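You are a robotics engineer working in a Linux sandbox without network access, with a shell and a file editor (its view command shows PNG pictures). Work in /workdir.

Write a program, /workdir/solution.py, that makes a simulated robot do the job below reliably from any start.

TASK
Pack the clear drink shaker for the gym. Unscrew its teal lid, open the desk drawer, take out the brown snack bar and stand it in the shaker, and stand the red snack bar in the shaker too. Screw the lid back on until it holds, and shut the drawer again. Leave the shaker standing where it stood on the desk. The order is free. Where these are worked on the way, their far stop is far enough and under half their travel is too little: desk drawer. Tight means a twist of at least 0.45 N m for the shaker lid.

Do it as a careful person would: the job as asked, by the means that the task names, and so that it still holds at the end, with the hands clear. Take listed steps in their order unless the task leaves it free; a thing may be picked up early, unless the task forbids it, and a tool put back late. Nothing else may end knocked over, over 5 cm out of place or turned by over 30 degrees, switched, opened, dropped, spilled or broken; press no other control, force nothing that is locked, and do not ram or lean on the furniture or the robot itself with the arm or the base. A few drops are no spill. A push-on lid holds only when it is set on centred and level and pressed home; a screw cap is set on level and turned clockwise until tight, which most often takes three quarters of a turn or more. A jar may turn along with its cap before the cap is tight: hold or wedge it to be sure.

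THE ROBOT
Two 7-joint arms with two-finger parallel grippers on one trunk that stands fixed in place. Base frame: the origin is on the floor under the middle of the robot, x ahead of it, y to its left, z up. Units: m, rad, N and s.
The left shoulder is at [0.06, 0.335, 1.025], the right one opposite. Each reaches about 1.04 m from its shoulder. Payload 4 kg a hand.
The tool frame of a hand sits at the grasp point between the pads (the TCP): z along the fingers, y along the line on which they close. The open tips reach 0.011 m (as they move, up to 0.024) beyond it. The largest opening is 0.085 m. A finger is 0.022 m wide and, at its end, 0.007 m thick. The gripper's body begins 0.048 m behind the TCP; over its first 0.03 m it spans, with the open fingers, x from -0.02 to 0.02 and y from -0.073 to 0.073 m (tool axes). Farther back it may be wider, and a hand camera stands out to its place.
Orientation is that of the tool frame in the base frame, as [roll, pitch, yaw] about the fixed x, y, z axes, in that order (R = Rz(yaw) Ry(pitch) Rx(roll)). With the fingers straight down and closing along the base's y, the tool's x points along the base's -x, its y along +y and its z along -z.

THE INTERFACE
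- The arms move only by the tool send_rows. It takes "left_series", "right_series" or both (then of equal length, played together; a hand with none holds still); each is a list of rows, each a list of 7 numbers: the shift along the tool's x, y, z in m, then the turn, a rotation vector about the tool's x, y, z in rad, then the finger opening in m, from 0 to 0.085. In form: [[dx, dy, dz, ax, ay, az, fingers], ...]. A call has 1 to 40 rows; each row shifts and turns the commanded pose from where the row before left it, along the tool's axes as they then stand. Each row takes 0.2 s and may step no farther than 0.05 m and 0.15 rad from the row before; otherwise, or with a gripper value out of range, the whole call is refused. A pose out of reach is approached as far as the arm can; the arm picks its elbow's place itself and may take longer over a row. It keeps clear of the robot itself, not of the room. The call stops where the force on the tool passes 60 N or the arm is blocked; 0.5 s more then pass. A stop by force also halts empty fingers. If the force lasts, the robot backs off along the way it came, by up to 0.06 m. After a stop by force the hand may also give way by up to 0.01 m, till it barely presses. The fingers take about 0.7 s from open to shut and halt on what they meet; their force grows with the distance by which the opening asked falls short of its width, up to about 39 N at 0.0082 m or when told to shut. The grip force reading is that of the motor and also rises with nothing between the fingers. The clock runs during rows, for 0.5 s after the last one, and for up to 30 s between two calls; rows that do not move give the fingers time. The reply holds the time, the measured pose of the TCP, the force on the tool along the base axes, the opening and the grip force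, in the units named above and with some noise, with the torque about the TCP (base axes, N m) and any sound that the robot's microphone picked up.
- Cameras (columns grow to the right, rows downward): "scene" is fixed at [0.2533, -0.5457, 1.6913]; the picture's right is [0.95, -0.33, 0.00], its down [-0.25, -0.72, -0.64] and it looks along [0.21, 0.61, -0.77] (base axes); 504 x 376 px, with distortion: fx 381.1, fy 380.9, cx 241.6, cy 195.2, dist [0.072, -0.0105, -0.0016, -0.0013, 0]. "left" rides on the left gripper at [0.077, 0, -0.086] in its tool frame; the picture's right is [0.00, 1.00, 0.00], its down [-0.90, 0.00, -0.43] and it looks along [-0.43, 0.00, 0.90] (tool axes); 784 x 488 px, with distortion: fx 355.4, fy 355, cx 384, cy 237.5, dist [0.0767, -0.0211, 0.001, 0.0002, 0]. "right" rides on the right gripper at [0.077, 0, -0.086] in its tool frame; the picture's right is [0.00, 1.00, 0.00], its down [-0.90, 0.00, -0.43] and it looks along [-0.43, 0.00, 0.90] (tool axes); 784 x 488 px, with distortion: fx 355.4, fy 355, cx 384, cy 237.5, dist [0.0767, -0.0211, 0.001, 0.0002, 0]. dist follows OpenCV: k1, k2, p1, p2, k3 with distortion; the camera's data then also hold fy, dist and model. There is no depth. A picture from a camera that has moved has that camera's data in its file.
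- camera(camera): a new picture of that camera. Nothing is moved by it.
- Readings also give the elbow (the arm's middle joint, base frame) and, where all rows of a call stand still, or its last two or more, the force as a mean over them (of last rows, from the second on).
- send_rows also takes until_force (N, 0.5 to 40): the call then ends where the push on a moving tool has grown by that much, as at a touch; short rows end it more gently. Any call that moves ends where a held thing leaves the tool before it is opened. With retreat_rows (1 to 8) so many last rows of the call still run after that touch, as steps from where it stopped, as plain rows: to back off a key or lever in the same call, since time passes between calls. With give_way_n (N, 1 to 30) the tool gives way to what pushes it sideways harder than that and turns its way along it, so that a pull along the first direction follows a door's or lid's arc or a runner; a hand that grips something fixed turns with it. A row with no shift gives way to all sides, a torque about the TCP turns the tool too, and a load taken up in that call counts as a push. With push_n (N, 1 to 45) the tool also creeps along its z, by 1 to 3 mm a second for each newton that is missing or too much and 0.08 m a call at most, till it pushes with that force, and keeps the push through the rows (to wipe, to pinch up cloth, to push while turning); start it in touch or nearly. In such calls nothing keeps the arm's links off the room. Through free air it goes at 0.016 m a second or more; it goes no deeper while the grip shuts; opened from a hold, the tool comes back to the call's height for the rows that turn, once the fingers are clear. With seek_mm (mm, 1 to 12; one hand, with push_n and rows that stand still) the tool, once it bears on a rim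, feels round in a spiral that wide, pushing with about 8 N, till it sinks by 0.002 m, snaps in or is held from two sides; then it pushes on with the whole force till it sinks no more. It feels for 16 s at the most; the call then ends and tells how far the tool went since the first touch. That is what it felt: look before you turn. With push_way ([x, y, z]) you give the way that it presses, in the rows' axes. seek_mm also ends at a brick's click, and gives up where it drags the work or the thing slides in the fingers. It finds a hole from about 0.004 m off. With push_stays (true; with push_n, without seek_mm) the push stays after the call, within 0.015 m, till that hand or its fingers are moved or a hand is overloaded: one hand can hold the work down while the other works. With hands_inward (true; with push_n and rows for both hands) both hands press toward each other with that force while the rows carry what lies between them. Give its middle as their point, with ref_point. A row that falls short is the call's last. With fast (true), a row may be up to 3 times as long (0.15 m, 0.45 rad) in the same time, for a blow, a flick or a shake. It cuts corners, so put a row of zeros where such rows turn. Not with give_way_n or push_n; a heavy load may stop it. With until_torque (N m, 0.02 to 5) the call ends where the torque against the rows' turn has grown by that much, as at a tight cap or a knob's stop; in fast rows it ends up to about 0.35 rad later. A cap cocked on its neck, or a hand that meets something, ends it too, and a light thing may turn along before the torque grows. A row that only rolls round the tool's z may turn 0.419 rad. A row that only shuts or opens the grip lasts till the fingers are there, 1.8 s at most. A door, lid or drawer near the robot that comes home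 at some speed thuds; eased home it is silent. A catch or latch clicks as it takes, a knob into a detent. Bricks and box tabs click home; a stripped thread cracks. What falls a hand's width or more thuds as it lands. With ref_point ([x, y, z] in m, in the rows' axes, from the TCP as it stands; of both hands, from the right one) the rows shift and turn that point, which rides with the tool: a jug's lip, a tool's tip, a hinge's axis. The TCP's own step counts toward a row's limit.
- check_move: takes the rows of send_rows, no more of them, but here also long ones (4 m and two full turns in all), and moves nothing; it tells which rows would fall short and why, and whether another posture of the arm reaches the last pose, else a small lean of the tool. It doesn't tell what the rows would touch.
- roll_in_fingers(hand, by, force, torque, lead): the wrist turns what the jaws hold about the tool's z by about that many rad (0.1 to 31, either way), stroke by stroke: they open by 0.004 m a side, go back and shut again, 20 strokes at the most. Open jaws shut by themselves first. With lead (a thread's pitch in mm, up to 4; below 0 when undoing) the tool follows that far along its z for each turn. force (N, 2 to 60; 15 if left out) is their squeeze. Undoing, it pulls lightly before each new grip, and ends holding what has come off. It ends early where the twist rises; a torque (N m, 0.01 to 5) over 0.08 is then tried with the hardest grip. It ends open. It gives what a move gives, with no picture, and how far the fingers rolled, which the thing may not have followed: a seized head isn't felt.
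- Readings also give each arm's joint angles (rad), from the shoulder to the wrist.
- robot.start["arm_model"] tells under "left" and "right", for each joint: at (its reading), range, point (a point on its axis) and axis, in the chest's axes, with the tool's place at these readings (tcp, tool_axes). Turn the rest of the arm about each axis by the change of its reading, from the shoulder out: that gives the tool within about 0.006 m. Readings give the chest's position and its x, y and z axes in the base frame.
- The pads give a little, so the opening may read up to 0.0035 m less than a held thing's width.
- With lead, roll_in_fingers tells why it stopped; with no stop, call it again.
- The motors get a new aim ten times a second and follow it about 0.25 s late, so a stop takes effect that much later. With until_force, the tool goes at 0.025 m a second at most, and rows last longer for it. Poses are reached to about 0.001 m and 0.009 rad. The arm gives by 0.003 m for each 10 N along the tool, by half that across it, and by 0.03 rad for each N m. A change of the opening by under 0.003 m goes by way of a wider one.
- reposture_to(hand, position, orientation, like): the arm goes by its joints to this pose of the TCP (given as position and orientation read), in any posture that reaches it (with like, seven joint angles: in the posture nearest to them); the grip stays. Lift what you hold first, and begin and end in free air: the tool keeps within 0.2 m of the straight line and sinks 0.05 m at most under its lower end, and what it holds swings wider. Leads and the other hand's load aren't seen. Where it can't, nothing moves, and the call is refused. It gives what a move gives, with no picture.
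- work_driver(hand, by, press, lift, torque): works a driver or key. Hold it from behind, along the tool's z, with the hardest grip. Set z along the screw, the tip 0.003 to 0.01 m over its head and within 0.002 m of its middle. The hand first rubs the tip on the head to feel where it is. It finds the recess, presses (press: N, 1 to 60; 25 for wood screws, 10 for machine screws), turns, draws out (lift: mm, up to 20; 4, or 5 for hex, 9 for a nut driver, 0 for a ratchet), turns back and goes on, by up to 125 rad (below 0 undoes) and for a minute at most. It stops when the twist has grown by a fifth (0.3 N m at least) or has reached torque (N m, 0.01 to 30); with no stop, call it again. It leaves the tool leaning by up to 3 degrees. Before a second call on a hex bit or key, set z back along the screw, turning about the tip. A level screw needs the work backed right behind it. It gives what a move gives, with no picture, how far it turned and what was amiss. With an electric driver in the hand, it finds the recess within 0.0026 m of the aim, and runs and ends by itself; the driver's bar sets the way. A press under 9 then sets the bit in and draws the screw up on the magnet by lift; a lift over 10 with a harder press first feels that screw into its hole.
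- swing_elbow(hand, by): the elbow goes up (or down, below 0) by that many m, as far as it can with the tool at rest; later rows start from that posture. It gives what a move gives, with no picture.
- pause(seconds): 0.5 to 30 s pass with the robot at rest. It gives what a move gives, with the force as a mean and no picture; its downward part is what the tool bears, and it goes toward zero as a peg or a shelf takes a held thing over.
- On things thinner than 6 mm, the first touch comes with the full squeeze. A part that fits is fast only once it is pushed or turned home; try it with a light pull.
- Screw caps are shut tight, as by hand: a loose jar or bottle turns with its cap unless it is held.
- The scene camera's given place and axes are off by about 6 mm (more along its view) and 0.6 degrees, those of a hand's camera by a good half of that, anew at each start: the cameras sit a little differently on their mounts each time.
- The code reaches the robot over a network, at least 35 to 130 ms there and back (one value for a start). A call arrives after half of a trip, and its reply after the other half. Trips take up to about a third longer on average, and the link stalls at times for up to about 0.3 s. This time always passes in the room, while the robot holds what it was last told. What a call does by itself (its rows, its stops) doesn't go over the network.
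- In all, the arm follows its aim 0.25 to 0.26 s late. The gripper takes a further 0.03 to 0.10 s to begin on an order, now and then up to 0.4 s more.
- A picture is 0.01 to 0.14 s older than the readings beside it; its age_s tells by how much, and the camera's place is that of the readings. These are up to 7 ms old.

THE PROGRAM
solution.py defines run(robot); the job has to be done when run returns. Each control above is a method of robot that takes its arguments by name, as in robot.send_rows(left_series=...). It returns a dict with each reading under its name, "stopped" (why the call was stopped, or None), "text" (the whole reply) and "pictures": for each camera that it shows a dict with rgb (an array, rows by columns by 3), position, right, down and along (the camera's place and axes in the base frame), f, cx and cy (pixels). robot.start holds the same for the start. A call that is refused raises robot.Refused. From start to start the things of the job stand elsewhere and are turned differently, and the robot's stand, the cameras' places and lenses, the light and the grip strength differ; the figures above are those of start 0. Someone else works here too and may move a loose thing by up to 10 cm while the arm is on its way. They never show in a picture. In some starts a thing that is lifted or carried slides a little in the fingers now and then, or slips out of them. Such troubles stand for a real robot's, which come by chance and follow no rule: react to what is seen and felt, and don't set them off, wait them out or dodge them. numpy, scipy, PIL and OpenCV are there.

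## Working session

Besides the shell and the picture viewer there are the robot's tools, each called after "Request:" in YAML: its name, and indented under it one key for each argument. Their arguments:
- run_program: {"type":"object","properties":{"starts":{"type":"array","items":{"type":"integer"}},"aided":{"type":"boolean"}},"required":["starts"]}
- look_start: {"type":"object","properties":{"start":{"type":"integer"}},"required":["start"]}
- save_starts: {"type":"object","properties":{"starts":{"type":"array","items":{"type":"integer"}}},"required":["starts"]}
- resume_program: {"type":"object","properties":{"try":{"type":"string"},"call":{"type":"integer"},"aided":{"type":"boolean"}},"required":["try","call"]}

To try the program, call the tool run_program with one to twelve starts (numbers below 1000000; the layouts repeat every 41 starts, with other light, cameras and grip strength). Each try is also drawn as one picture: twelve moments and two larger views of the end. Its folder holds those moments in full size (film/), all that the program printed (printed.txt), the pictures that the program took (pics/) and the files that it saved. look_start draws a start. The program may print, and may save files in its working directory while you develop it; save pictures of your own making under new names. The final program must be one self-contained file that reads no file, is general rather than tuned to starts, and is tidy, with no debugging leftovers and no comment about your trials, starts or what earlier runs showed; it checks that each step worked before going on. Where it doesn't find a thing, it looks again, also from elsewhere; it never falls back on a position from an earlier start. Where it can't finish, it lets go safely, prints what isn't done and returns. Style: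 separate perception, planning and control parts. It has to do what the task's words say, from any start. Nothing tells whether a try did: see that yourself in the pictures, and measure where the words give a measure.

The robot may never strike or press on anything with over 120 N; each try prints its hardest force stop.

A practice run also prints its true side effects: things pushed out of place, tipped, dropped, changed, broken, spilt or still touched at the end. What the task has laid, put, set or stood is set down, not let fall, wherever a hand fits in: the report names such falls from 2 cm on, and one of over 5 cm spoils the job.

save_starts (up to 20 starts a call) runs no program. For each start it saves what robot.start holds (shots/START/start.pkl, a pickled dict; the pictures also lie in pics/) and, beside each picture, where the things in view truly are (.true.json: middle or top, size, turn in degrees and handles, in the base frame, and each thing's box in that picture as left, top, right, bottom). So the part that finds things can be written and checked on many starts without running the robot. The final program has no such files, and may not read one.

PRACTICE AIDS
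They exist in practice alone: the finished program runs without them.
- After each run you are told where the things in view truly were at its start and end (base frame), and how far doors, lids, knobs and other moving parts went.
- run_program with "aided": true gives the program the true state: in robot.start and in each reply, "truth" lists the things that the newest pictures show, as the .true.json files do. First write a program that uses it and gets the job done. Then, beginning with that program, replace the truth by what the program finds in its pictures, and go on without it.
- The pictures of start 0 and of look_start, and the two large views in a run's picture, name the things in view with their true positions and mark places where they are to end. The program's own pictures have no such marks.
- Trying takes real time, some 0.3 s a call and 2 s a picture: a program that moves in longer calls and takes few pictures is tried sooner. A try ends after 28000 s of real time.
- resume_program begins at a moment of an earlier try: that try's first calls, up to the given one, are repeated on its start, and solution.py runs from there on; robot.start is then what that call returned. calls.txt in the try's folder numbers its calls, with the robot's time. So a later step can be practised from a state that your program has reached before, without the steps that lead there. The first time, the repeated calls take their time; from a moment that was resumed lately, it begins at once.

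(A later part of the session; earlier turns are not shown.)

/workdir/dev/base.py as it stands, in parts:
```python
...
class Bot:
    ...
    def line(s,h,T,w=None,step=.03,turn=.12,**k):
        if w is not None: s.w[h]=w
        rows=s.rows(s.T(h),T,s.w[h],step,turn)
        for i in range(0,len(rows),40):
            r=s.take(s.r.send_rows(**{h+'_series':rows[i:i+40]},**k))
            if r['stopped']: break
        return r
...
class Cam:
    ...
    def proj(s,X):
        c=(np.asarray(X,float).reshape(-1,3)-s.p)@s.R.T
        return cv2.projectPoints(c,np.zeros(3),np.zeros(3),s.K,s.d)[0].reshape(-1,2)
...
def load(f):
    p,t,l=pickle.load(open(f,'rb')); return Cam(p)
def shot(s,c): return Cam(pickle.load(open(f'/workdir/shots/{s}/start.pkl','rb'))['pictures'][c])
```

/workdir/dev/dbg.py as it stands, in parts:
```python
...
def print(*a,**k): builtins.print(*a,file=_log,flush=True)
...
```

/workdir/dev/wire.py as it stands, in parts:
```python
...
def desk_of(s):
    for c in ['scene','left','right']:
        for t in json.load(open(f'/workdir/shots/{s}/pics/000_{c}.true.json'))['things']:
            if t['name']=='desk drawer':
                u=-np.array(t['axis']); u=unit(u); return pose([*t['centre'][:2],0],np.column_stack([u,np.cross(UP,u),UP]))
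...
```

```bash
cd /workdir && cat src/d_ctrl.py && cat dev/dbg.py
```

```text
# ================================================================ control

class Arm:
    """One arm: its readings, and the robot calls that move it."""

    def __init__(self, robot, hand, readings, room):
        self.robot, self.hand, self.readings, self.room = robot, hand, readings, room
        self.chain = Chain(robot.start["arm_model"][hand], np.array(robot.start["chest position"]))
        self.planner = Planner(self.chain, room)
        self.other = None
        self.opening = WIDE
        self.load = np.empty((0, 4))
        self.command = self.tool

    def read(self, name):
        return np.array(self.readings[f"{self.hand}_{name}"], float)

    @property
    def tool(self):
        return pose(self.read("position"), Rotation.from_euler("xyz", self.read("orientation")).as_matrix())

    @property
    def joints(self):
        return self.read("joint angles")

    @property
    def width(self):
        return float(self.read("width"))

    def extra(self):
        return np.vstack([finger_balls(self.width), self.load])

    def balls(self):
        centres, radii = arm_balls(self.chain, self.joints[None], self.extra())
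        return np.column_stack([centres[0], radii])

    def call(self, name, **arguments):
        reply = getattr(self.robot, name)(**arguments)
        self.readings.update(reply)
        return reply

    def send(self, rows, **options):
        for i in range(0, len(rows), 40):
            reply = self.call("send_rows", **{f"{self.hand}_series": rows[i:i + 40]}, **options)
            if reply["stopped"]:
                break
        return reply

    def rows(self, route, step, angle):
        rows, here = [], self.command
        for goal in route:
            length, swing = gap(here, goal)
            count = max(1, int(np.ceil(max(length / step, swing / angle))))
            marks = [blend(here, goal, share) for share in np.linspace(0, 1, count + 1)]
            for a, b in zip(marks, marks[1:]):
                move = inverse(a) @ b
                rows.append([float(x) for x in (*move[:3, 3], *turn_of(move[:3, :3]), self.opening)])
            here = goal
        return rows

    def glide(self, *route, step=0.025, angle=0.1, **options):
        """Straight legs through the poses."""
        reply = self.send(self.rows(route, step, angle), **options)
        length, swing = gap(self.tool, route[-1])
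        astray = reply["stopped"] or "push_n" in options or length > 0.012 or swing > 0.06
        self.command = self.tool if astray else route[-1]
        return reply

    def fingers(self, opening):
        self.opening = float(opening)
        self.send([[0.0] * 6 + [self.opening]] * 2)
        return self.width

    def travel(self, posture, ignore=()):
        """Go to a posture by joint moves on a clear way."""
        way = self.planner.transit(self.joints, posture, self.extra(), self.other.balls(), ignore)
        if way is None:
            raise Trouble(f"no clear way for the {self.hand} arm")
        for goal in way:
            start = self.joints
            count = int(np.ceil(np.abs(goal - start).max() / 0.9))
            for share in np.linspace(0, 1, count + 1)[1:]:
                q = start + share * (goal - start)
                tool = self.chain.frames(q[None])[0][0]
                self.call("reposture_to", hand=self.hand, position=tool[:3, 3].tolist(), like=q.tolist(),
                          orientation=Rotation.from_matrix(tool[:3, :3]).as_euler("xyz").tolist())
                self.command = tool


import pickle, time, builtins
_log=open('log.txt','a')
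def print(*a,**k): builtins.print(*a,file=_log,flush=True)
np.set_printoptions(precision=4, suppress=True, linewidth=200)
def show(a, tag=''):
    l=a.readings; h=a.hand
    print(tag,h[0],l['clock'],l[h+'_position'],'F',l[h+'_force'],'M',l[h+'_wrist_torque'],'w',l[h+'_width'],l[h+'_gripper_force'],'q',l[h+'_joint angles'],(l['stopped'] or '')[:90])
def extra_text(r):
    return [x for x in r['text'].split('\n') if not x.startswith(('left_','right_','chest','clock'))]
def snap(a,name,cam=None):
    r=a.call('camera',camera=cam or a.hand); p=r['pictures'][cam or a.hand]
    cv2.imwrite(name+'.png',p['rgb'][:,:,::-1]); pickle.dump((p,r.get('truth'),{k:v for k,v in a.readings.items() if k!='pictures'}),open(name+'.pkl','wb'))
    return r
def setup(robot):
    room=Room(); rd=dict(robot.start)
    if 'arm_model' not in robot.start: robot.start['arm_model']=pickle.load(open('/workdir/shots/0/start.pkl','rb'))['arm_model']
    L,R=(Arm(robot,h,rd,room) for h in HANDS); L.other,R.other=R,L
    return room,L,R
def truth(r,name):
    return [t for t in r['truth'] if t['name']==name]
def choose(arms,routes,prices,opening=WIDE,ignore=(),margin=.004,load=None):
    out=[]
    for a in arms:
        ex=finger_balls(opening) if opening is not None else np.empty((0,4))
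        if load is not None: ex=np.vstack([ex,load])
        t=time.time(); c,f,l=a.planner.rank(routes,prices,a.joints,ex,a.other.balls(),ignore,margin); k=c.argmin()
        print('  rank',a.hand,len(routes),np.isfinite(c).sum(),k,c[k].round(2),f[k],l[k],round(time.time()-t,1)); out.append((c[k],a,k,f[k],l[k]))
    return min(out,key=lambda o:o[0])[1:]
def true_world(robot,room):
    d=truth(robot.start,'desk drawer')[0]; u=-unit(d['axis']); room.desk=D=pose([*d['centre'][:2],0],turn([0,0,heading(u)]))
    sh=truth(robot.start,'drink shaker')[0]; room.things['shaker']=placed(pose([*sh['centre'][:2],.78]),shaker_balls())
    return D,u,sh
def park(a):
    sg=1 if a.hand=='left' else -1
    routes=[[pose([.40,sg*.50,1.12],aim(az,deg(t)))] for az in (0,-sg*.5) for t in (20,40)]
    _,k,q,ql=choose([a],routes,np.zeros(len(routes))); a.travel(q)
def open_drawer(room,L,R):
    park(L); park(R)
    D=room.desk; u=D[:3,0]
    routes=[];pr=[];par=[]
    for tilt,lean,roll in itertools.product((52,60,70,80),(0,15,-15,30,-30),(90,-90)):
        G=D@pose(HANDLE,aim(0,deg(tilt),deg(roll)))@spin(y=deg(lean))@pose([0,0,-.013])
        routes.append([backed(G,.06),G,shifted(G,-.13*u),backed(shifted(G,-.13*u),.025)]); pr.append(abs(lean)/60+abs(tilt-70)/50); par.append((tilt,lean,roll))
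    a,k,q,ql=choose([L,R],routes,pr,None); print(par[k]); rt=routes[k]
    a.fingers(.026); a.travel(q); a.glide(rt[0]); snap(a,'h1')
    r=a.glide(rt[1],until_force=8); show(a); print(r['stopped'])
    a.fingers(0); show(a)
    r=a.glide(rt[2],step=.012); show(a)
    a.fingers(.026); a.glide(rt[3]); room.pulled=.13
    routes=[];pr=[];par=[]
    for v,lean,roll in itertools.product((-.22,-.1,.05,.2),(0,25,-25,45,-45),(90,-90)):
        G=D@pose([DRAWER_FRONT+DRAWER_WALL/2-.13,v,DRAWER_RIM],aim(0,0,deg(roll)))@spin(y=deg(lean))
        routes.append([shifted(G,.06*UP),G,shifted(G,-.17*u),shifted(G,-.17*u+.06*UP)]); pr.append(abs(lean)/60); par.append((v,lean,roll))
    park(a)
    a,k,q,ql=choose([L,R],routes,pr,None,ignore=('drawer',)); print(par[k]); rt=routes[k]
    a.fingers(.05); a.travel(q); a.glide(rt[0]); snap(a,'h2')
    r=a.glide(rt[1],until_force=8); show(a); print(r['stopped'])
    a.fingers(0); show(a)
    r=a.glide(shifted(a.tool,-.15*u),step=.012); show(a)
    r=a.glide(shifted(a.tool,-.035*u),step=.004,until_force=10); show(a); print(r['stopped'])
    a.fingers(.05); a.glide(shifted(a.tool,.06*UP)); room.pulled=.3
    return a
def tip_reach(w): return .024-.013*(w/.085)**2.2
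def bar_grips(B,floor,tilts=(0,15,30,45,60,-15),gs=(-.015,-.035)):
    out=[]
    for end,t,g,roll in itertools.product((0,np.pi),tilts,gs,(0,np.pi)):
        F=B@spin(z=end); t_=deg(t); Rm=aim(heading(F[:3,0]),t_,roll)
        p=carry(F,[g,0,0])-.012*Rm[:,2]; p[2]=floor+.003+.022*np.cos(t_)+.011*abs(np.sin(t_))
        out.append((pose(p,Rm),F,abs(t)/100))
    return out
def pick(arms,B,floor):
    c=bar_grips(B,floor); routes=[[backed(G,.06),G,shifted(G,.05*UP)] for G,F,p in c]
    a,k,q,ql=choose(arms,routes,[x[2] for x in c],None); G,F,_=c[k]; rt=routes[k]
    a.fingers(.06); a.travel(q); a.glide(rt[0]); snap(a,'p1'); a.glide(G,step=.008,until_force=6); show(a,'at bar'); a.fingers(0); show(a,'shut')
    held=inverse(a.tool)@F; a.load=placed(held,bar_balls()); r=a.glide(rt[2],step=.01); show(a,'up'); print(extra_text(r)); snap(a,'p2')
    return a,held
TAKE=pose([BAR_LENGTH/2+.024-.022,0,0],np.array([[0,0,-1],[1,0,0],[0,-1,0.]]))
def handover(a,held,where=(.62,0,1.0),overlap=.022):
    b=a.other; sg=1 if b.hand=='left' else -1; Hs=[]
    take=TAKE@pose([0,0,overlap-.022])
    for az,t,roll in itertools.product((20,45,70,95),(45,70,90),range(0,360,45)):
        Hs.append(pose(where,aim(-sg*deg(az),deg(t),deg(roll))@inverse(take)[:3,:3]))
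    ca,qa,_=a.planner.rank([[H@inverse(held),backed(H@inverse(held),.06)] for H in Hs],np.zeros(len(Hs)),a.joints,a.extra())
    opts=[]
    for flip in (0,np.pi):
        cb,qb,_=b.planner.rank([[backed(H@take@spin(z=flip),.07),H@take@spin(z=flip)] for H in Hs],np.zeros(len(Hs)),b.joints,b.extra())
        opts+=[(ca[k]+cb[k],k,flip,qb[k]) for k in range(len(Hs))]
    c,k,flip,qb=min(opts,key=lambda o:o[0]); print('handover',c,k,flip)
    a.travel(qa[k]); b.fingers(.05); b.travel(qb); H=a.tool@held; G=H@take@spin(z=flip)
    b.glide(backed(G,.07)); snap(b,'o1'); r=b.glide(G,step=.008,until_force=5); show(b,'take'); print(extra_text(r)); b.fingers(0); show(b,'shut'); show(a); snap(a,'o2a'); snap(b,'o2b')
    h2=inverse(b.tool)@H; a.fingers(.06); a.load=np.empty((0,4)); a.glide(backed(a.command,.06)); show(b,'alone'); r=snap(a,'o3a'); snap(b,'o3b'); print(truth(r,'snack bar'),(b.tool@h2)[:3,3])
    b.load=placed(h2,bar_balls())
    return b,h2
```

```bash
cd /workdir && cat dev/e3.py; echo ------; cat dev/e4.py; echo ------; cat dev/e5.py; echo -----; cat dev/base.py; cat dev/wire.py; cat dev/lg; cat dev/mont.py; nproc
```

```text
def settle(a,T):
    for i in range(3):
        a.glide(T)
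        if gap(a.tool,T)[0]<.0005: break
    print('  settle',i,np.round(gap(a.tool,T),4))
def take_shaker(room,L,R,c,arms=None):
    best=[]
    for a in arms or (L,R):
        sg=1 if a.hand=='left' else -1
        az0=heading(c-a.chain.shoulder); routes=[];pr=[]
        for d,waz in itertools.product(range(-60,61,10),(50,65,80)):
            G=pose([*c[:2],.855],aim(az0+deg(d),deg(87)))@pose([0,0,-.002])
            W=pose([.55,0,.885],aim(-sg*deg(waz),deg(87)))
            routes.append([shifted(backed(G,.09),.02*UP),backed(G,.06),G,shifted(G,.03*UP),W]); pr.append(abs(d)/200)
        cc,f,l=a.planner.rank(routes,pr,a.joints,np.empty((0,4)),None,('shaker',)); k=cc.argmin(); best.append((cc[k],a,routes[k],f[k])); print(a.hand,cc[k],k,f[k],l[k])
    _,a,rt,q=min(best,key=lambda b:b[0])
    a.travel(q); settle(a,rt[1]); r=snap(a,'g1'); print(truth(r,'drink shaker'))
    a.glide(rt[2],until_force=4,step=.005); show(a,'in'); snap(a,'g2')
    a.fingers(0); show(a,'shut'); r=snap(a,'g3'); print(truth(r,'drink shaker'))
    inhand=inverse(a.tool)@pose([*truth(r,'drink shaker')[0]['centre'][:2],.78])
    del room.things['shaker']; a.load=placed(inhand,shaker_balls())
    r=a.glide(rt[3],step=.008); show(a,'up'); print(extra_text(r)); r=a.glide(rt[4],step=.02); show(a,'work'); print(extra_text(r)); r=snap(a,'g4'); print(truth(r,'drink shaker'))
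    return a,inhand,rt
def run(robot):
    room,L,R=setup(robot); D,u,sh=true_world(robot,room); park(L); park(R)
    a,inhand,rt=take_shaker(room,L,R,np.array(sh['centre'])); b=a.other
    S=a.tool@inhand; routes=[]
    for az in range(0,360,30):
        G=S@pose([0,0,.167],aim(deg(az),0)); routes.append([backed(G,.07),G])
    a.load=np.empty((0,4))
    _,k,q,ql=choose([b],routes,np.zeros(12),None); rb=routes[k]; a.load=placed(inhand,shaker_balls())
    b.travel(q); settle(b,rb[0]); snap(b,'l1'); b.glide(rb[1],until_force=5,step=.006); show(b); show(a)
    b.fingers(0); show(b,'shut'); show(a); snap(a,'l2a'); snap(b,'l2b'); snap(b,'l2s','scene')
    print('axis7',b.chain.frames(b.joints[None])[2][0][6],b.tool[:3,2])
    for i in range(10):
        r=b.call('roll_in_fingers',hand=b.hand,by=-1.0,force=40,lead=-3); show(b,'roll'); show(a); print(extra_text(r)); print(truth(r,'shaker lid'))
        r=snap(a,'r%d'%i); print(truth(r,'shaker lid'))
        if b.width<.079: break
    b.opening=0.; b.glide(backed(b.tool,.04),step=.005,until_force=15); show(b); snap(a,'l3a'); r=snap(b,'l3b'); snap(b,'l3s','scene'); print(r['truth'])
------
def run(robot):
    room,L,R=setup(robot); a,b=L,R; a.opening=b.opening=0.
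    S=pose([.553,-.004,.809])
    T=b.tool; show(b)
    r=b.glide(shifted(T,-.06*UP),until_force=4,step=.004); show(b,'touch'); show(a); print(truth(r,'shaker lid'))
    for k in range(3):
        T0=b.tool
        r=b.glide(T0@spin(z=1.3),T0@spin(z=2.6),angle=.15,push_n=5,until_torque=.7); show(b,'turn'); show(a); print(extra_text(r),truth(r,'shaker lid'), turn_of(T0[:3,:3].T@b.tool[:3,:3]))
        if r['stopped']: break
        b.fingers(WIDE); b.glide(b.command@spin(z=-2.6),angle=.3); b.fingers(0); show(b,'regrip')
    for k in range(6):
        r=b.glide(b.command@spin(z=.03),angle=.015); show(b,'more'); print(extra_text(r),truth(r,'shaker lid'))
        if abs(b.read('wrist_torque')[2])>.8: break
    b.fingers(WIDE); b.glide(backed(b.tool,.06))
    rng=np.random.default_rng(0); T=b.command
    for i in range(5):
        G=shifted(T,rng.uniform(-.06,.06,3)+[0,-.1,0])@spin(*rng.uniform(-.2,.2,3)); b.glide(G); e=[(b.tool[:3,3]-G[:3,3])*1000]
        for j in range(3):
            b.glide(shifted(b.command,.8*(G[:3,3]-b.tool[:3,3]))); e.append((b.tool[:3,3]-G[:3,3])*1000)
        print(np.round(e,1).tolist(), turn_of(G[:3,:3].T@b.tool[:3,:3]))
------
def run(robot):
    room,L,R=setup(robot); a,b=L,R; a.opening=b.opening=0.; room.desk=pose([.795,.059,0])
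    T=b.tool; b.glide(pose([.69,-.22,.90],T[:3,:3])); r=b.glide(pose([.69,-.22,.78],T[:3,:3]),step=.005,until_force=3); show(b,'lid down'); b.fingers(WIDE); b.glide(backed(b.tool,.08)); park(b)
    G=pose([.837,.203,.855],aim(heading(np.array([.837,.203,0])-a.chain.shoulder),deg(87)))@pose([0,0,-.002])
    a.glide(shifted(G,.03*UP)); a.glide(shifted(G,-.01*UP),step=.004,until_force=4); show(a,'shaker down'); a.fingers(WIDE); G=a.tool; a.glide(backed(G,.06),shifted(backed(G,.09),.02*UP)); qs=a.joints
    room.things['shaker']=placed(pose([.837,.203,.78]),shaker_balls())
    a,held=pick([L],pose([.667,.094,.7905],turn([0,0,deg(70)])),.78)
    b,h2=handover(a,held); park(b)
    a.fingers(WIDE); a.travel(qs); a.glide(backed(G,.06)); a.glide(G,step=.005,until_force=4); a.fingers(0); show(a,'shaker'); del room.things['shaker']
    ins=inverse(a.tool)@pose([.837,.203,.78]); a.glide(shifted(G,.03*UP),pose([.55,0,.885],aim(-deg(65),deg(87))))
    S=a.tool@ins; print('S',S)
    routes=[]
    for az in range(0,360,30):
        T=S@pose([0,0,.168+.02+.0625],turn([0,0,deg(az)])@turn([0,-np.pi/2,0]))@inverse(h2); routes.append([T,shifted(T,-.12*UP)])
    _,k,q,ql=choose([b],routes,np.zeros(12),None); b.travel(q); T=routes[k][0]; b.glide(T); snap(b,'i1'); snap(a,'i1a')
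    b.glide(shifted(T,-.12*UP),step=.008,until_force=4); show(b,'in'); r=snap(a,'i2a'); snap(b,'i2')
    b.glide(shifted(T,-.19*UP),step=.003,until_force=4); show(b,'deep'); print('foot',carry(inverse(S)@b.tool@h2,[-.0625,0,0]),'tcp',(inverse(S)@b.tool)[:3,3]); r=snap(a,'i3a'); snap(b,'i3'); print(truth(r,'snack bar'))
    b.glide(shifted(b.tool,.003*UP)); b.fingers(.027); show(b,'open'); r=snap(a,'i4a'); print(truth(r,'snack bar'))
    b.glide(backed(b.tool,.07),step=.008); r=snap(a,'i5a'); snap(b,'i5'); print(truth(r,'snack bar'))
-----
import numpy as np, cv2, pickle, json
from scipy.spatial.transform import Rotation as Rot
UP=np.array([0,0,1.])
def unit(v):
    v=np.asarray(v,float); return v/np.linalg.norm(v)
def rotvec(v): return cv2.Rodrigues(np.asarray(v,float))[0]
def logrot(R): return Rot.from_matrix(R).as_rotvec()
def pose(p,R):
    T=np.eye(4); T[:3,:3]=R; T[:3,3]=p; return T
def aim(az,tilt,roll=0.):
    """tool z tilted from straight down toward azimuth az; roll 0 = camera above/ahead, pi = camera below/behind"""
    z=np.array([np.sin(tilt)*np.cos(az),np.sin(tilt)*np.sin(az),-np.cos(tilt)])
    y=np.array([np.sin(az),-np.cos(az),0.]); x=np.cross(y,z)
    return np.column_stack([x,y,z])@rotvec([0,0,roll])
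class Kin:
    def __init__(s,m,chest):
        s.at=np.array(m['at']); s.lim=np.array(m['range']); s.pt=np.array(m['point'])+chest
        s.ax=np.array([unit(a) for a in m['axis']]); 
        s.T0=pose(np.array(m['tcp'])+chest,Rot.from_matrix(np.array(m['tool_axes']).T).as_matrix())
    def fk(s,q):
        R=np.eye(3); t=np.zeros(3); P=[];A=[]
        for i in range(7):
            P.append(R@s.pt[i]+t); A.append(R@s.ax[i])
            Ri=rotvec(s.ax[i]*(q[i]-s.at[i])); t=t+R@(s.pt[i]-Ri@s.pt[i]); R=R@Ri
        return pose(t,R)@s.T0,np.array(P),np.array(A)
    def ik(s,T,q,it=60):
        q=np.array(q,float)
        for _ in range(it):
            C,P,A=s.fk(q); e=np.r_[T[:3,3]-C[:3,3],0.3*logrot(T[:3,:3]@C[:3,:3].T)]
            if np.linalg.norm(e)<3e-4: return q
            J=np.vstack([np.cross(A,C[:3,3]-P).T,0.3*A.T])
            d=J.T@np.linalg.solve(J@J.T+1e-4*np.eye(6),e); d*=min(1,0.4/np.abs(d).max())
            q=np.clip(q+d,s.lim[:,0]+.05,s.lim[:,1]-.05)
        return None
class Bot:
    def __init__(s,robot):
        s.r=robot; s.last=robot.start; s.n=0
        s.kin={h:Kin(robot.start['arm_model'][h],np.array(robot.start['chest position'])) for h in('left','right')} if 'arm_model' in robot.start else None
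        s.w={h:min(.085,s.last[h+'_width']) for h in('left','right')}
    def take(s,r):
        s.last={**s.last,**r}; return r
    def T(s,h): return pose(s.last[h+'_position'],Rot.from_euler('xyz',s.last[h+'_orientation']).as_matrix())
    def q(s,h): return np.array(s.last[h+'_joint angles'])
    def show(s,h,tag=''):
        l=s.last; print(tag,h,l['clock'],l[h+'_position'],l[h+'_orientation'],'F',l[h+'_force'],'M',l[h+'_wrist_torque'],'w',l[h+'_width'],l[h+'_gripper_force'],'q',l[h+'_joint angles'],'el',l[h+'_elbow'],l['stopped'])
    def rows(s,A,B,w,step=.03,turn=.12):
        n=max(1,int(np.ceil(max(np.linalg.norm(B[:3,3]-A[:3,3])/step,np.linalg.norm(logrot(A[:3,:3].T@B[:3,:3]))/turn))))
        r=logrot(A[:3,:3].T@B[:3,:3])/n; d=(B[:3,3]-A[:3,3])/n; R=A[:3,:3]; out=[]
        for i in range(n):
            out.append([*map(float,R.T@d),*map(float,r),float(w)]); R=R@rotvec(r)
        return out
    def line(s,h,T,w=None,step=.03,turn=.12,**k):
        if w is not None: s.w[h]=w
        rows=s.rows(s.T(h),T,s.w[h],step,turn)
        for i in range(0,len(rows),40):
            r=s.take(s.r.send_rows(**{h+'_series':rows[i:i+40]},**k))
            if r['stopped']: break
        return r
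    def grip(s,h,w,n=1):
        s.w[h]=w; return s.take(s.r.send_rows(**{h+'_series':[[0,0,0,0,0,0,w]]*n}))
    def jump(s,h,T,like=None):
        k={} if like is None else {'like':[float(x) for x in like]}
        return s.take(s.r.reposture_to(hand=h,position=[float(x) for x in T[:3,3]],orientation=[float(x) for x in Rot.from_matrix(T[:3,:3]).as_euler('xyz')],**k))
    def pic(s,c,name=None):
        r=s.take(s.r.camera(camera=c)); p=r['pictures'][c]
        if name:
            cv2.imwrite(name+'.png',p['rgb'][:,:,::-1]); pickle.dump((p,r.get('truth'),{k:v for k,v in s.last.items() if k not in('pictures',)}),open(name+'.pkl','wb'))
        return p
class Cam:
    def __init__(s,p):
        s.rgb=p['rgb']; s.p=np.array(p['position'],float)
        s.R=np.array([p['right'],p['down'],p['along']],float)
        s.K=np.array([[p['f'],0,p['cx']],[0,p.get('fy',p['f']),p['cy']],[0,0,1.]]); s.d=np.array(p.get('dist',np.zeros(5)),float)
    def proj(s,X):
        c=(np.asarray(X,float).reshape(-1,3)-s.p)@s.R.T
        return cv2.projectPoints(c,np.zeros(3),np.zeros(3),s.K,s.d)[0].reshape(-1,2)
    def rays(s,uv):
        n=cv2.undistortPoints(np.asarray(uv,float).reshape(-1,1,2),s.K,s.d).reshape(-1,2)
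        r=np.c_[n,np.ones(len(n))]@s.R; return r/np.linalg.norm(r,axis=1)[:,None]
    def on(s,uv,z,axis=2):
        r=s.rays(uv); return s.p+r*((z-s.p[axis])/r[:,axis])[:,None]
def tri(*pairs):
    A=np.zeros((3,3));b=np.zeros(3)
    for c,uv in pairs:
        r=c.rays(uv)[0]; M=np.eye(3)-np.outer(r,r); A+=M; b+=M@c.p
    return np.linalg.solve(A,b)
def load(f):
    p,t,l=pickle.load(open(f,'rb')); return Cam(p)
def shot(s,c): return Cam(pickle.load(open(f'/workdir/shots/{s}/start.pkl','rb'))['pictures'][c])
from base import *
def desk_of(s):
    for c in ['scene','left','right']:
        for t in json.load(open(f'/workdir/shots/{s}/pics/000_{c}.true.json'))['things']:
            if t['name']=='desk drawer':
                u=-np.array(t['axis']); u=unit(u); return pose([*t['centre'][:2],0],np.column_stack([u,np.cross(UP,u),UP]))
def draw(im,c,P,col,sc=1):
    P=np.array(P,float); P=np.vstack([np.linspace(a,b,8) for a,b in zip(P,np.roll(P,-1,0))])
    ok=(P-c.p)@c.R[2]>0.45*np.linalg.norm(P-c.p,axis=1); uv=(c.proj(P)+.5)*sc
    for i in range(len(P)-1):
        if ok[i] and ok[i+1]: cv2.line(im,tuple(uv[i].astype(int)),tuple(uv[i+1].astype(int)),col,1)
def circ(x,y,z,r): a=np.linspace(0,2*np.pi,20,endpoint=False); return np.c_[x+r*np.cos(a),y+r*np.sin(a),z+0*a]
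def rect(x0,x1,y0,y1,z): return np.array([[x0,y0,z],[x1,y0,z],[x1,y1,z],[x0,y1,z]])
def tf(T,P): return np.asarray(P)@T[:3,:3].T+T[:3,3]
if __name__=='__main__':
  ims=[]
  for s in [3,5,9,10,12,17]:
    c=shot(s,'scene'); D=desk_of(s); im=cv2.resize(c.rgb,None,fx=1.3,fy=1.3); G=(0,255,0);B=(0,255,255)
    for P in [rect(-.1,.12,-.45,.45,.74),circ(-.05,0,.74,.03),circ(-.05,0,1.1,.03),circ(0,0,0,.2),circ(0,0,.4,.07)]: draw(im,c,P,G,1.3)
    for P in [circ(.25,-.51,.78,.08),circ(.25,-.51,.92,.11),circ(.25,-.51,1.2,.2),circ(.25,-.51,1.45,.15),rect(-.155,.43,-.47,.38,.78),rect(-.15,-.15,-.3,.3,.70),rect(-.15,-.15,-.3,.3,.62)]: draw(im,c,tf(D,P),B,1.3)
    ims.append(im)
  cv2.imwrite('../pics/m.png',np.vstack([np.hstack(ims[:3]),np.hstack(ims[3:])])[:,:,::-1])
#!/bin/bash
sed -e "s/'size': \[[^]]*\], //g; s/'name': //g; s/\"[a-z]* joints allow[^\"]*\",\?//" $1/log.txt | grep -v '^\[\]' | sed 's/ q \[[^]]*\]//' | cut -c1-${2:-260}
import sys
from PIL import Image
out=sys.argv[1]; cols=int(sys.argv[2]); sc=float(sys.argv[3]); ims=[Image.open(f).convert('RGB') for f in sys.argv[4:]]
ims=[i.resize((int(i.width*sc),int(i.height*sc))) for i in ims]
w=max(i.width for i in ims);h=max(i.height for i in ims)
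W=Image.new('RGB',(w*cols,h*((len(ims)+cols-1)//cols)))
for k,i in enumerate(ims): W.paste(i,((k%cols)*w,(k//cols)*h))
W.save(out)
2
```

View /workdir/start0/pics/000_scene.png

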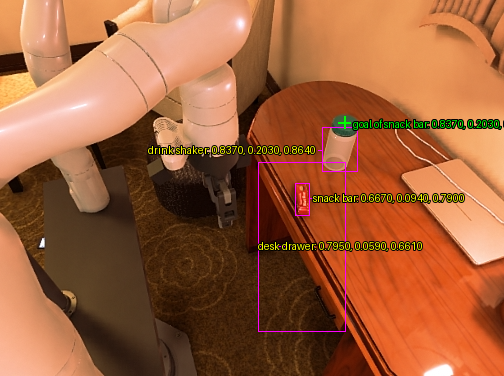

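```bash
cd /workdir && ls runs runs/012_start0 shots/0 shots/0/pics; cat shots/0/pics/*scene.true.json | head -80; python -c "
import pickle
s=pickle.load(open('shots/0/start.pkl','rb'));print(s.keys()); print({k:(v if k!='rgb' else v.shape) for k,v in s['pictures']['left'].items()})"
```

```text
runs:
002_start1
004_start0
005_start0
006_start0
007_start0
008_start0
009_start0
009_start1
009_start10
009_start13
009_start14
009_start20
009_start3
009_start9
010_start0
011_start0
012_start0

runs/012_start0:
calls.txt
film
film.png
i1.pkl
i1.png
i1a.pkl
i1a.png
i2.pkl
i2.png
i2a.pkl
i2a.png
i3.pkl
i3.png
i3a.pkl
i3a.png
i4a.pkl
i4a.png
i5.pkl
i5.png
i5a.pkl
i5a.png
log.txt
o1.pkl
o1.png
o2a.pkl
o2a.png
o2b.pkl
o2b.png
o3a.pkl
o3a.png
o3b.pkl
o3b.png
p1.pkl
p1.png
p2.pkl
p2.png
pics
printed.txt
solution.py

shots/0:
pics
start.pkl

shots/0/pics:
000_left.json
000_left.png
000_left.true.json
000_right.json
000_right.png
000_right.true.json
000_scene.json
000_scene.png
000_scene.true.json
{"time_s": 0.0, "things": [{"name": "drink shaker", "centre": [0.837, 0.203, 0.864], "size": [0.082, 0.082, 0.168], "yaw": 36.0, "tilt": 0, "foot_top_z": [0.78, 0.948], "box": [322, 127, 357, 171]}, {"name": "desk drawer", "centre": [0.795, 0.059, 0.661], "handles": [[0.616, -0.185, 0.66]], "moves": "slides", "axis": [-1.0, 0.0, 0.0], "now": 0.0, "shut_open": [0.0, 0.3], "box": [258, 162, 345, 331]}, {"name": "snack bar", "centre": [0.667, 0.094, 0.79], "size": [0.125, 0.034, 0.021], "yaw": 70.0, "tilt": 0, "foot_top_z": [0.78, 0.801], "box": [295, 183, 309, 215]}]}dict_keys(['stopped', 'text', 'clock', 'left_position', 'left_orientation', 'left_force', 'left_wrist_torque', 'left_width', 'left_gripper_force', 'left_joint angles', 'left_elbow', 'right_position', 'right_orientation', 'right_force',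 'right_wrist_torque', 'right_width', 'right_gripper_force', 'right_joint angles', 'right_elbow', 'chest position', 'chest axes', 'pictures', 'arm_model'])
{'position': array([0.3456, 0.1828, 1.2253]), 'right': array([-1.e-04,  1.e+00,  8.e-04]), 'down': array([ 9.021e-01, -2.000e-04,  4.315e-01]), 'along': array([ 4.315e-01,  7.000e-04, -9.021e-01]), 'f': 355.4, 'cx': 384.0, 'cy': 237.5, 'fy': 355.0, 'dist': array([ 0.0767, -0.0211,  0.001 ,  0.0002,  0.    ]), 'model': 'radial', 'age_s': 0.029, 'rgb': (488, 784, 3)}
```

```bash
cd /workdir && python dev/mont.py pics/m.png 3 0.62 runs/012_start0/{p1,p2,o1,o2b,o3a,o3b,i1,i1a,i2,i2a,i3,i5}.png
```

```text
(no output)
```

View /workdir/pics/m.png

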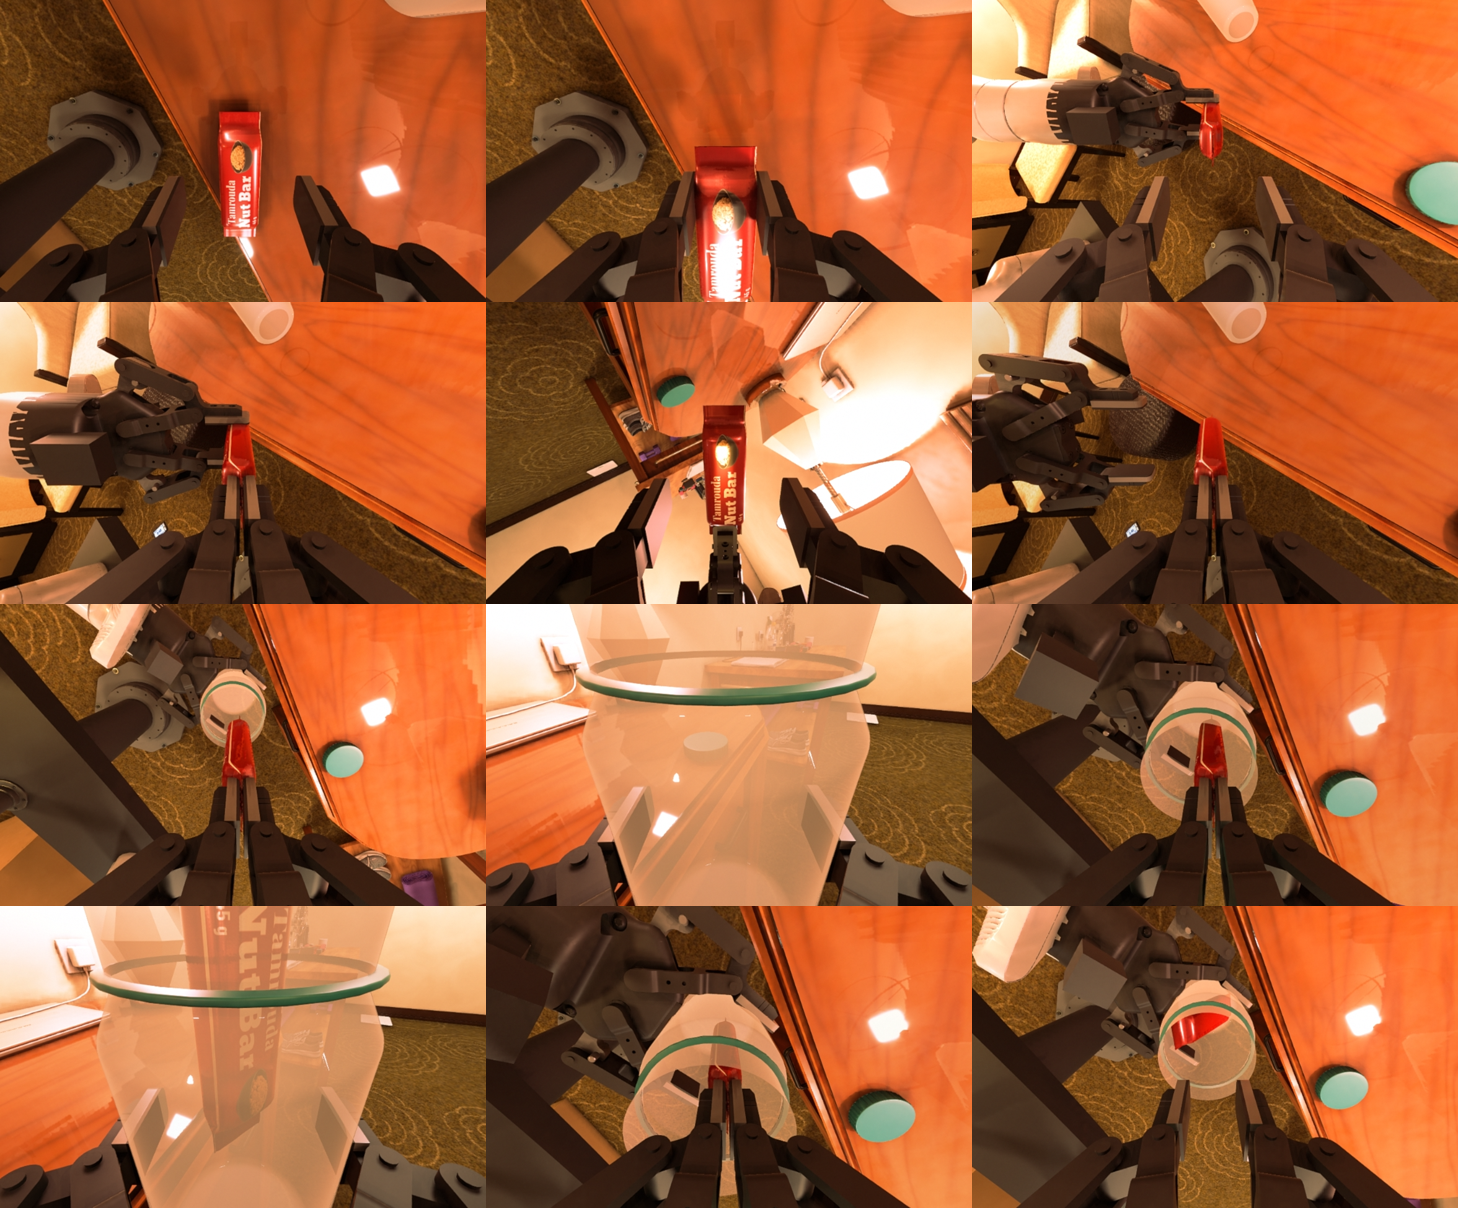

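```bash
cd /workdir && python - <<'E'
import pickle,numpy as np
s=pickle.load(open('shots/0/start.pkl','rb')); print(s['arm_model']['left']['range'])
import sys; sys.path.insert(0,'dev')
from base import *; from wire import desk_of
# orthophoto of the desk top in the desk frame: median over starts
res=.002; us=np.arange(-.3,.6,res); vs=np.arange(.8,-.9,-res); U,V=np.meshgrid(us,vs,indexing='ij'); U=U[::-1]
st=[]
for k in range(40):
    D=desk_of(k)
    if D is None: continue
    P=np.c_[U.ravel(),V.ravel(),np.full(U.size,.78)]@D[:3,:3].T+D[:3,3]
    c=shot(k,'scene'); uv=c.proj(P).astype(np.float32).reshape(*U.shape,2)
    im=cv2.remap(c.rgb.astype(np.float32),uv[...,0],uv[...,1],cv2.INTER_LINEAR,borderValue=(np.nan,)*3); st.append(im)
m=np.nan_to_num(np.nanmedian(st,0)).astype(np.uint8); m=cv2.resize(m,None,fx=1.6,fy=1.6)
for u in np.arange(-.3,.6,.1):
    y=int((us[-1]-u)/res*1.6); cv2.line(m,(0,y),(12,y),(0,255,0)); cv2.putText(m,'%.1f'%u,(14,y+4),0,.4,(0,255,0))
    for v in np.arange(-.8,.81,.1): cv2.circle(m,(int((.8-v)/res*1.6),y),1,(0,255,255),-1)
for v in np.arange(-.8,.81,.1):
    x=int((.8-v)/res*1.6); cv2.putText(m,'%.1f'%v,(x-10,12),0,.4,(0,255,0))
cv2.imwrite('pics/m.png',m[:,:,::-1])
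E
cat runs/012_start0/log.txt | cut -c1-200 | tail -32
```

```text
[[-3.05433, 3.05433], [-2.19911, 2.19911], [-3.05433, 3.05433], [0.03491, 2.53073], [-3.05433, 3.05433], [-2.04204, 2.04204], [-3.05433, 3.05433]]
lid down r 189.5 [0.6909, -0.221, 0.8039] F [0.4, -1.2, 0.2] M [0.01, -0.01, 0.03] w 0.0757 38.5 q [-0.094, 1.114, -0.679, 0.977, 0.618, 1.232, 3.012] stopped in row 21 (right hand): the force on the 
  rank right 4 4 2 0.3 [-0.7324  0.0445  0.0018  1.6353 -0.337   1.3546  1.2893] [-0.7324  0.0445  0.0018  1.6353 -0.337   1.3546  1.2893] 0.0
shaker down l 205.1 [0.8356, 0.2033, 0.8572] F [-0.2, -0.7, 1.2] M [0.02, -0.02, 0.0] w 0.0789 38.8 q [0.154, 1.21, -0.009, 1.665, 0.007, -1.258, 0.007] stopped in row 10 (left hand): the force on the
  rank left 48 41 27 0.57 [ 0.3154  0.9768  0.0001  0.8696  0.      1.2952 -1.5373] [ 0.3154  0.9856 -0.      0.8839  0.0001  1.2722 -1.5373] 0.6
at bar l 227.8 [0.6789, 0.1266, 0.8046] F [0.0, -0.2, 0.0] M [0.01, 0.01, 0.01] w 0.0604 0.2 q [0.328, 1.04, 0.031, 0.935, -0.03, 1.169, -1.524] 
shut l 229.2 [0.6789, 0.1266, 0.8048] F [-0.1, -0.2, 0.6] M [0.01, 0.04, 0.0] w 0.0333 38.9 q [0.326, 1.038, 0.031, 0.935, -0.03, 1.169, -1.522] 
up l 230.9 [0.679, 0.1275, 0.8548] F [-0.1, 0.1, -0.4] M [0.02, -0.03, -0.03] w 0.0333 38.8 q [0.328, 0.988, 0.037, 0.881, -0.031, 1.276, -1.522] 
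["left joints allow a turn about the tool's z of: [5.061, -1.745]"]
handover 0.5575583683890968 49 0
take r 248.2 [0.6042, -0.0425, 1.0448] F [0.3, 0.1, 0.2] M [-0.01, 0.0, 0.03] w 0.0504 0.1 q [0.131, 0.478, -0.058, 1.541, -0.874, 0.881, 0.759] 
["right joints allow a turn about the tool's z of: [4.014, -3.665]"]
shut r 249.6 [0.6047, -0.0444, 1.0456] F [-1.2, -2.5, 1.6] M [0.0, 0.0, 0.08] w 0.0029 33.7 q [0.127, 0.478, -0.056, 1.538, -0.873, 0.887, 0.757] 
 l 249.6 [0.6222, 0.0357, 0.9808] F [1.4, 2.0, -3.5] M [0.04, 0.0, 0.01] w 0.0333 39.2 q [0.182, 0.553, 0.003, 1.916, -1.831, 0.688, -0.162] 
alone r 252.3 [0.6047, -0.0429, 1.0438] F [-0.3, -0.3, -0.4] M [-0.04, -0.02, 0.01] w 0.0029 33.9 q [0.131, 0.48, -0.058, 1.538, -0.873, 0.883, 0.756] 
[{'name': 'snack bar', 'centre': [0.621, 0.004, 0.996], 'size': [0.125, 0.034, 0.021], 'yaw': 70.0, 'tilt': 60, 'foot_top_z': [0.938, 1.054]}] [0.6199 0.0014 0.9981]
  rank right 4 4 0 0.14 [-0.6311 -0.0554  0.0026  1.7344 -0.2201  1.1859  0.6881] [-0.6311 -0.0554  0.0026  1.7344 -0.2201  1.1859  0.6881] 0.0
shaker l 274.3 [0.8354, 0.2033, 0.8584] F [-0.5, 0.4, 0.7] M [-0.04, -0.03, -0.04] w 0.0783 39.0 q [0.143, 1.199, -0.019, 1.67, 0.016, -1.244, 0.014] 
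S [[ 0.571   0.821  -0.0049  0.5501]
 [-0.821   0.571   0.0012 -0.0023]
 [ 0.0038  0.0033  1.      0.806 ]
 [ 0.      0.      0.      1.    ]]
  rank right 12 12 1 1.6 [ 0.5898  0.7576 -0.      0.4858  0.0043  1.8924  0.5447] [ 0.5859  0.7098 -0.0089  0.9645  0.01    1.4616  0.5394] 0.3
in r 290.6 [0.5503, -0.0029, 1.0013] F [0.1, 0.3, -0.4] M [0.0, -0.04, 0.0] w 0.0029 33.9 q [0.579, 0.71, -0.017, 0.965, 0.014, 1.457, 0.539] 
deep r 295.5 [0.5503, -0.0022, 0.9547] F [-1.2, 0.4, 0.3] M [-0.02, 0.01, -0.01] w 0.0029 33.8 q [0.579, 0.731, -0.021, 1.079, 0.021, 1.321, 0.532] stopped in row 19 (right hand): the force on the too
foot [-0.0001  0.0011  0.0208] tcp [0.0006 0.0007 0.1487]
[{'name': 'snack bar', 'centre': [0.55, -0.001, 0.886], 'size': [0.125, 0.034, 0.021], 'yaw': 0.0, 'tilt': 91, 'foot_top_z': [0.823, 0.949]}]
open r 297.7 [0.5475, -0.0005, 0.9574] F [-2.8, 2.5, -0.1] M [-0.05, -0.06, -0.02] w 0.0263 0.1 q [0.583, 0.726, -0.023, 1.077, 0.019, 1.326, 0.531] 
[{'name': 'snack bar', 'centre': [0.547, 0.008, 0.861], 'size': [0.125, 0.034, 0.021], 'yaw': -20.0, 'tilt': 120, 'foot_top_z': [0.802, 0.921]}]
[{'name': 'snack bar', 'centre': [0.545, 0.008, 0.862], 'size': [0.125, 0.034, 0.021], 'yaw': -20.0, 'tilt': 121, 'foot_top_z': [0.803, 0.921]}]
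```

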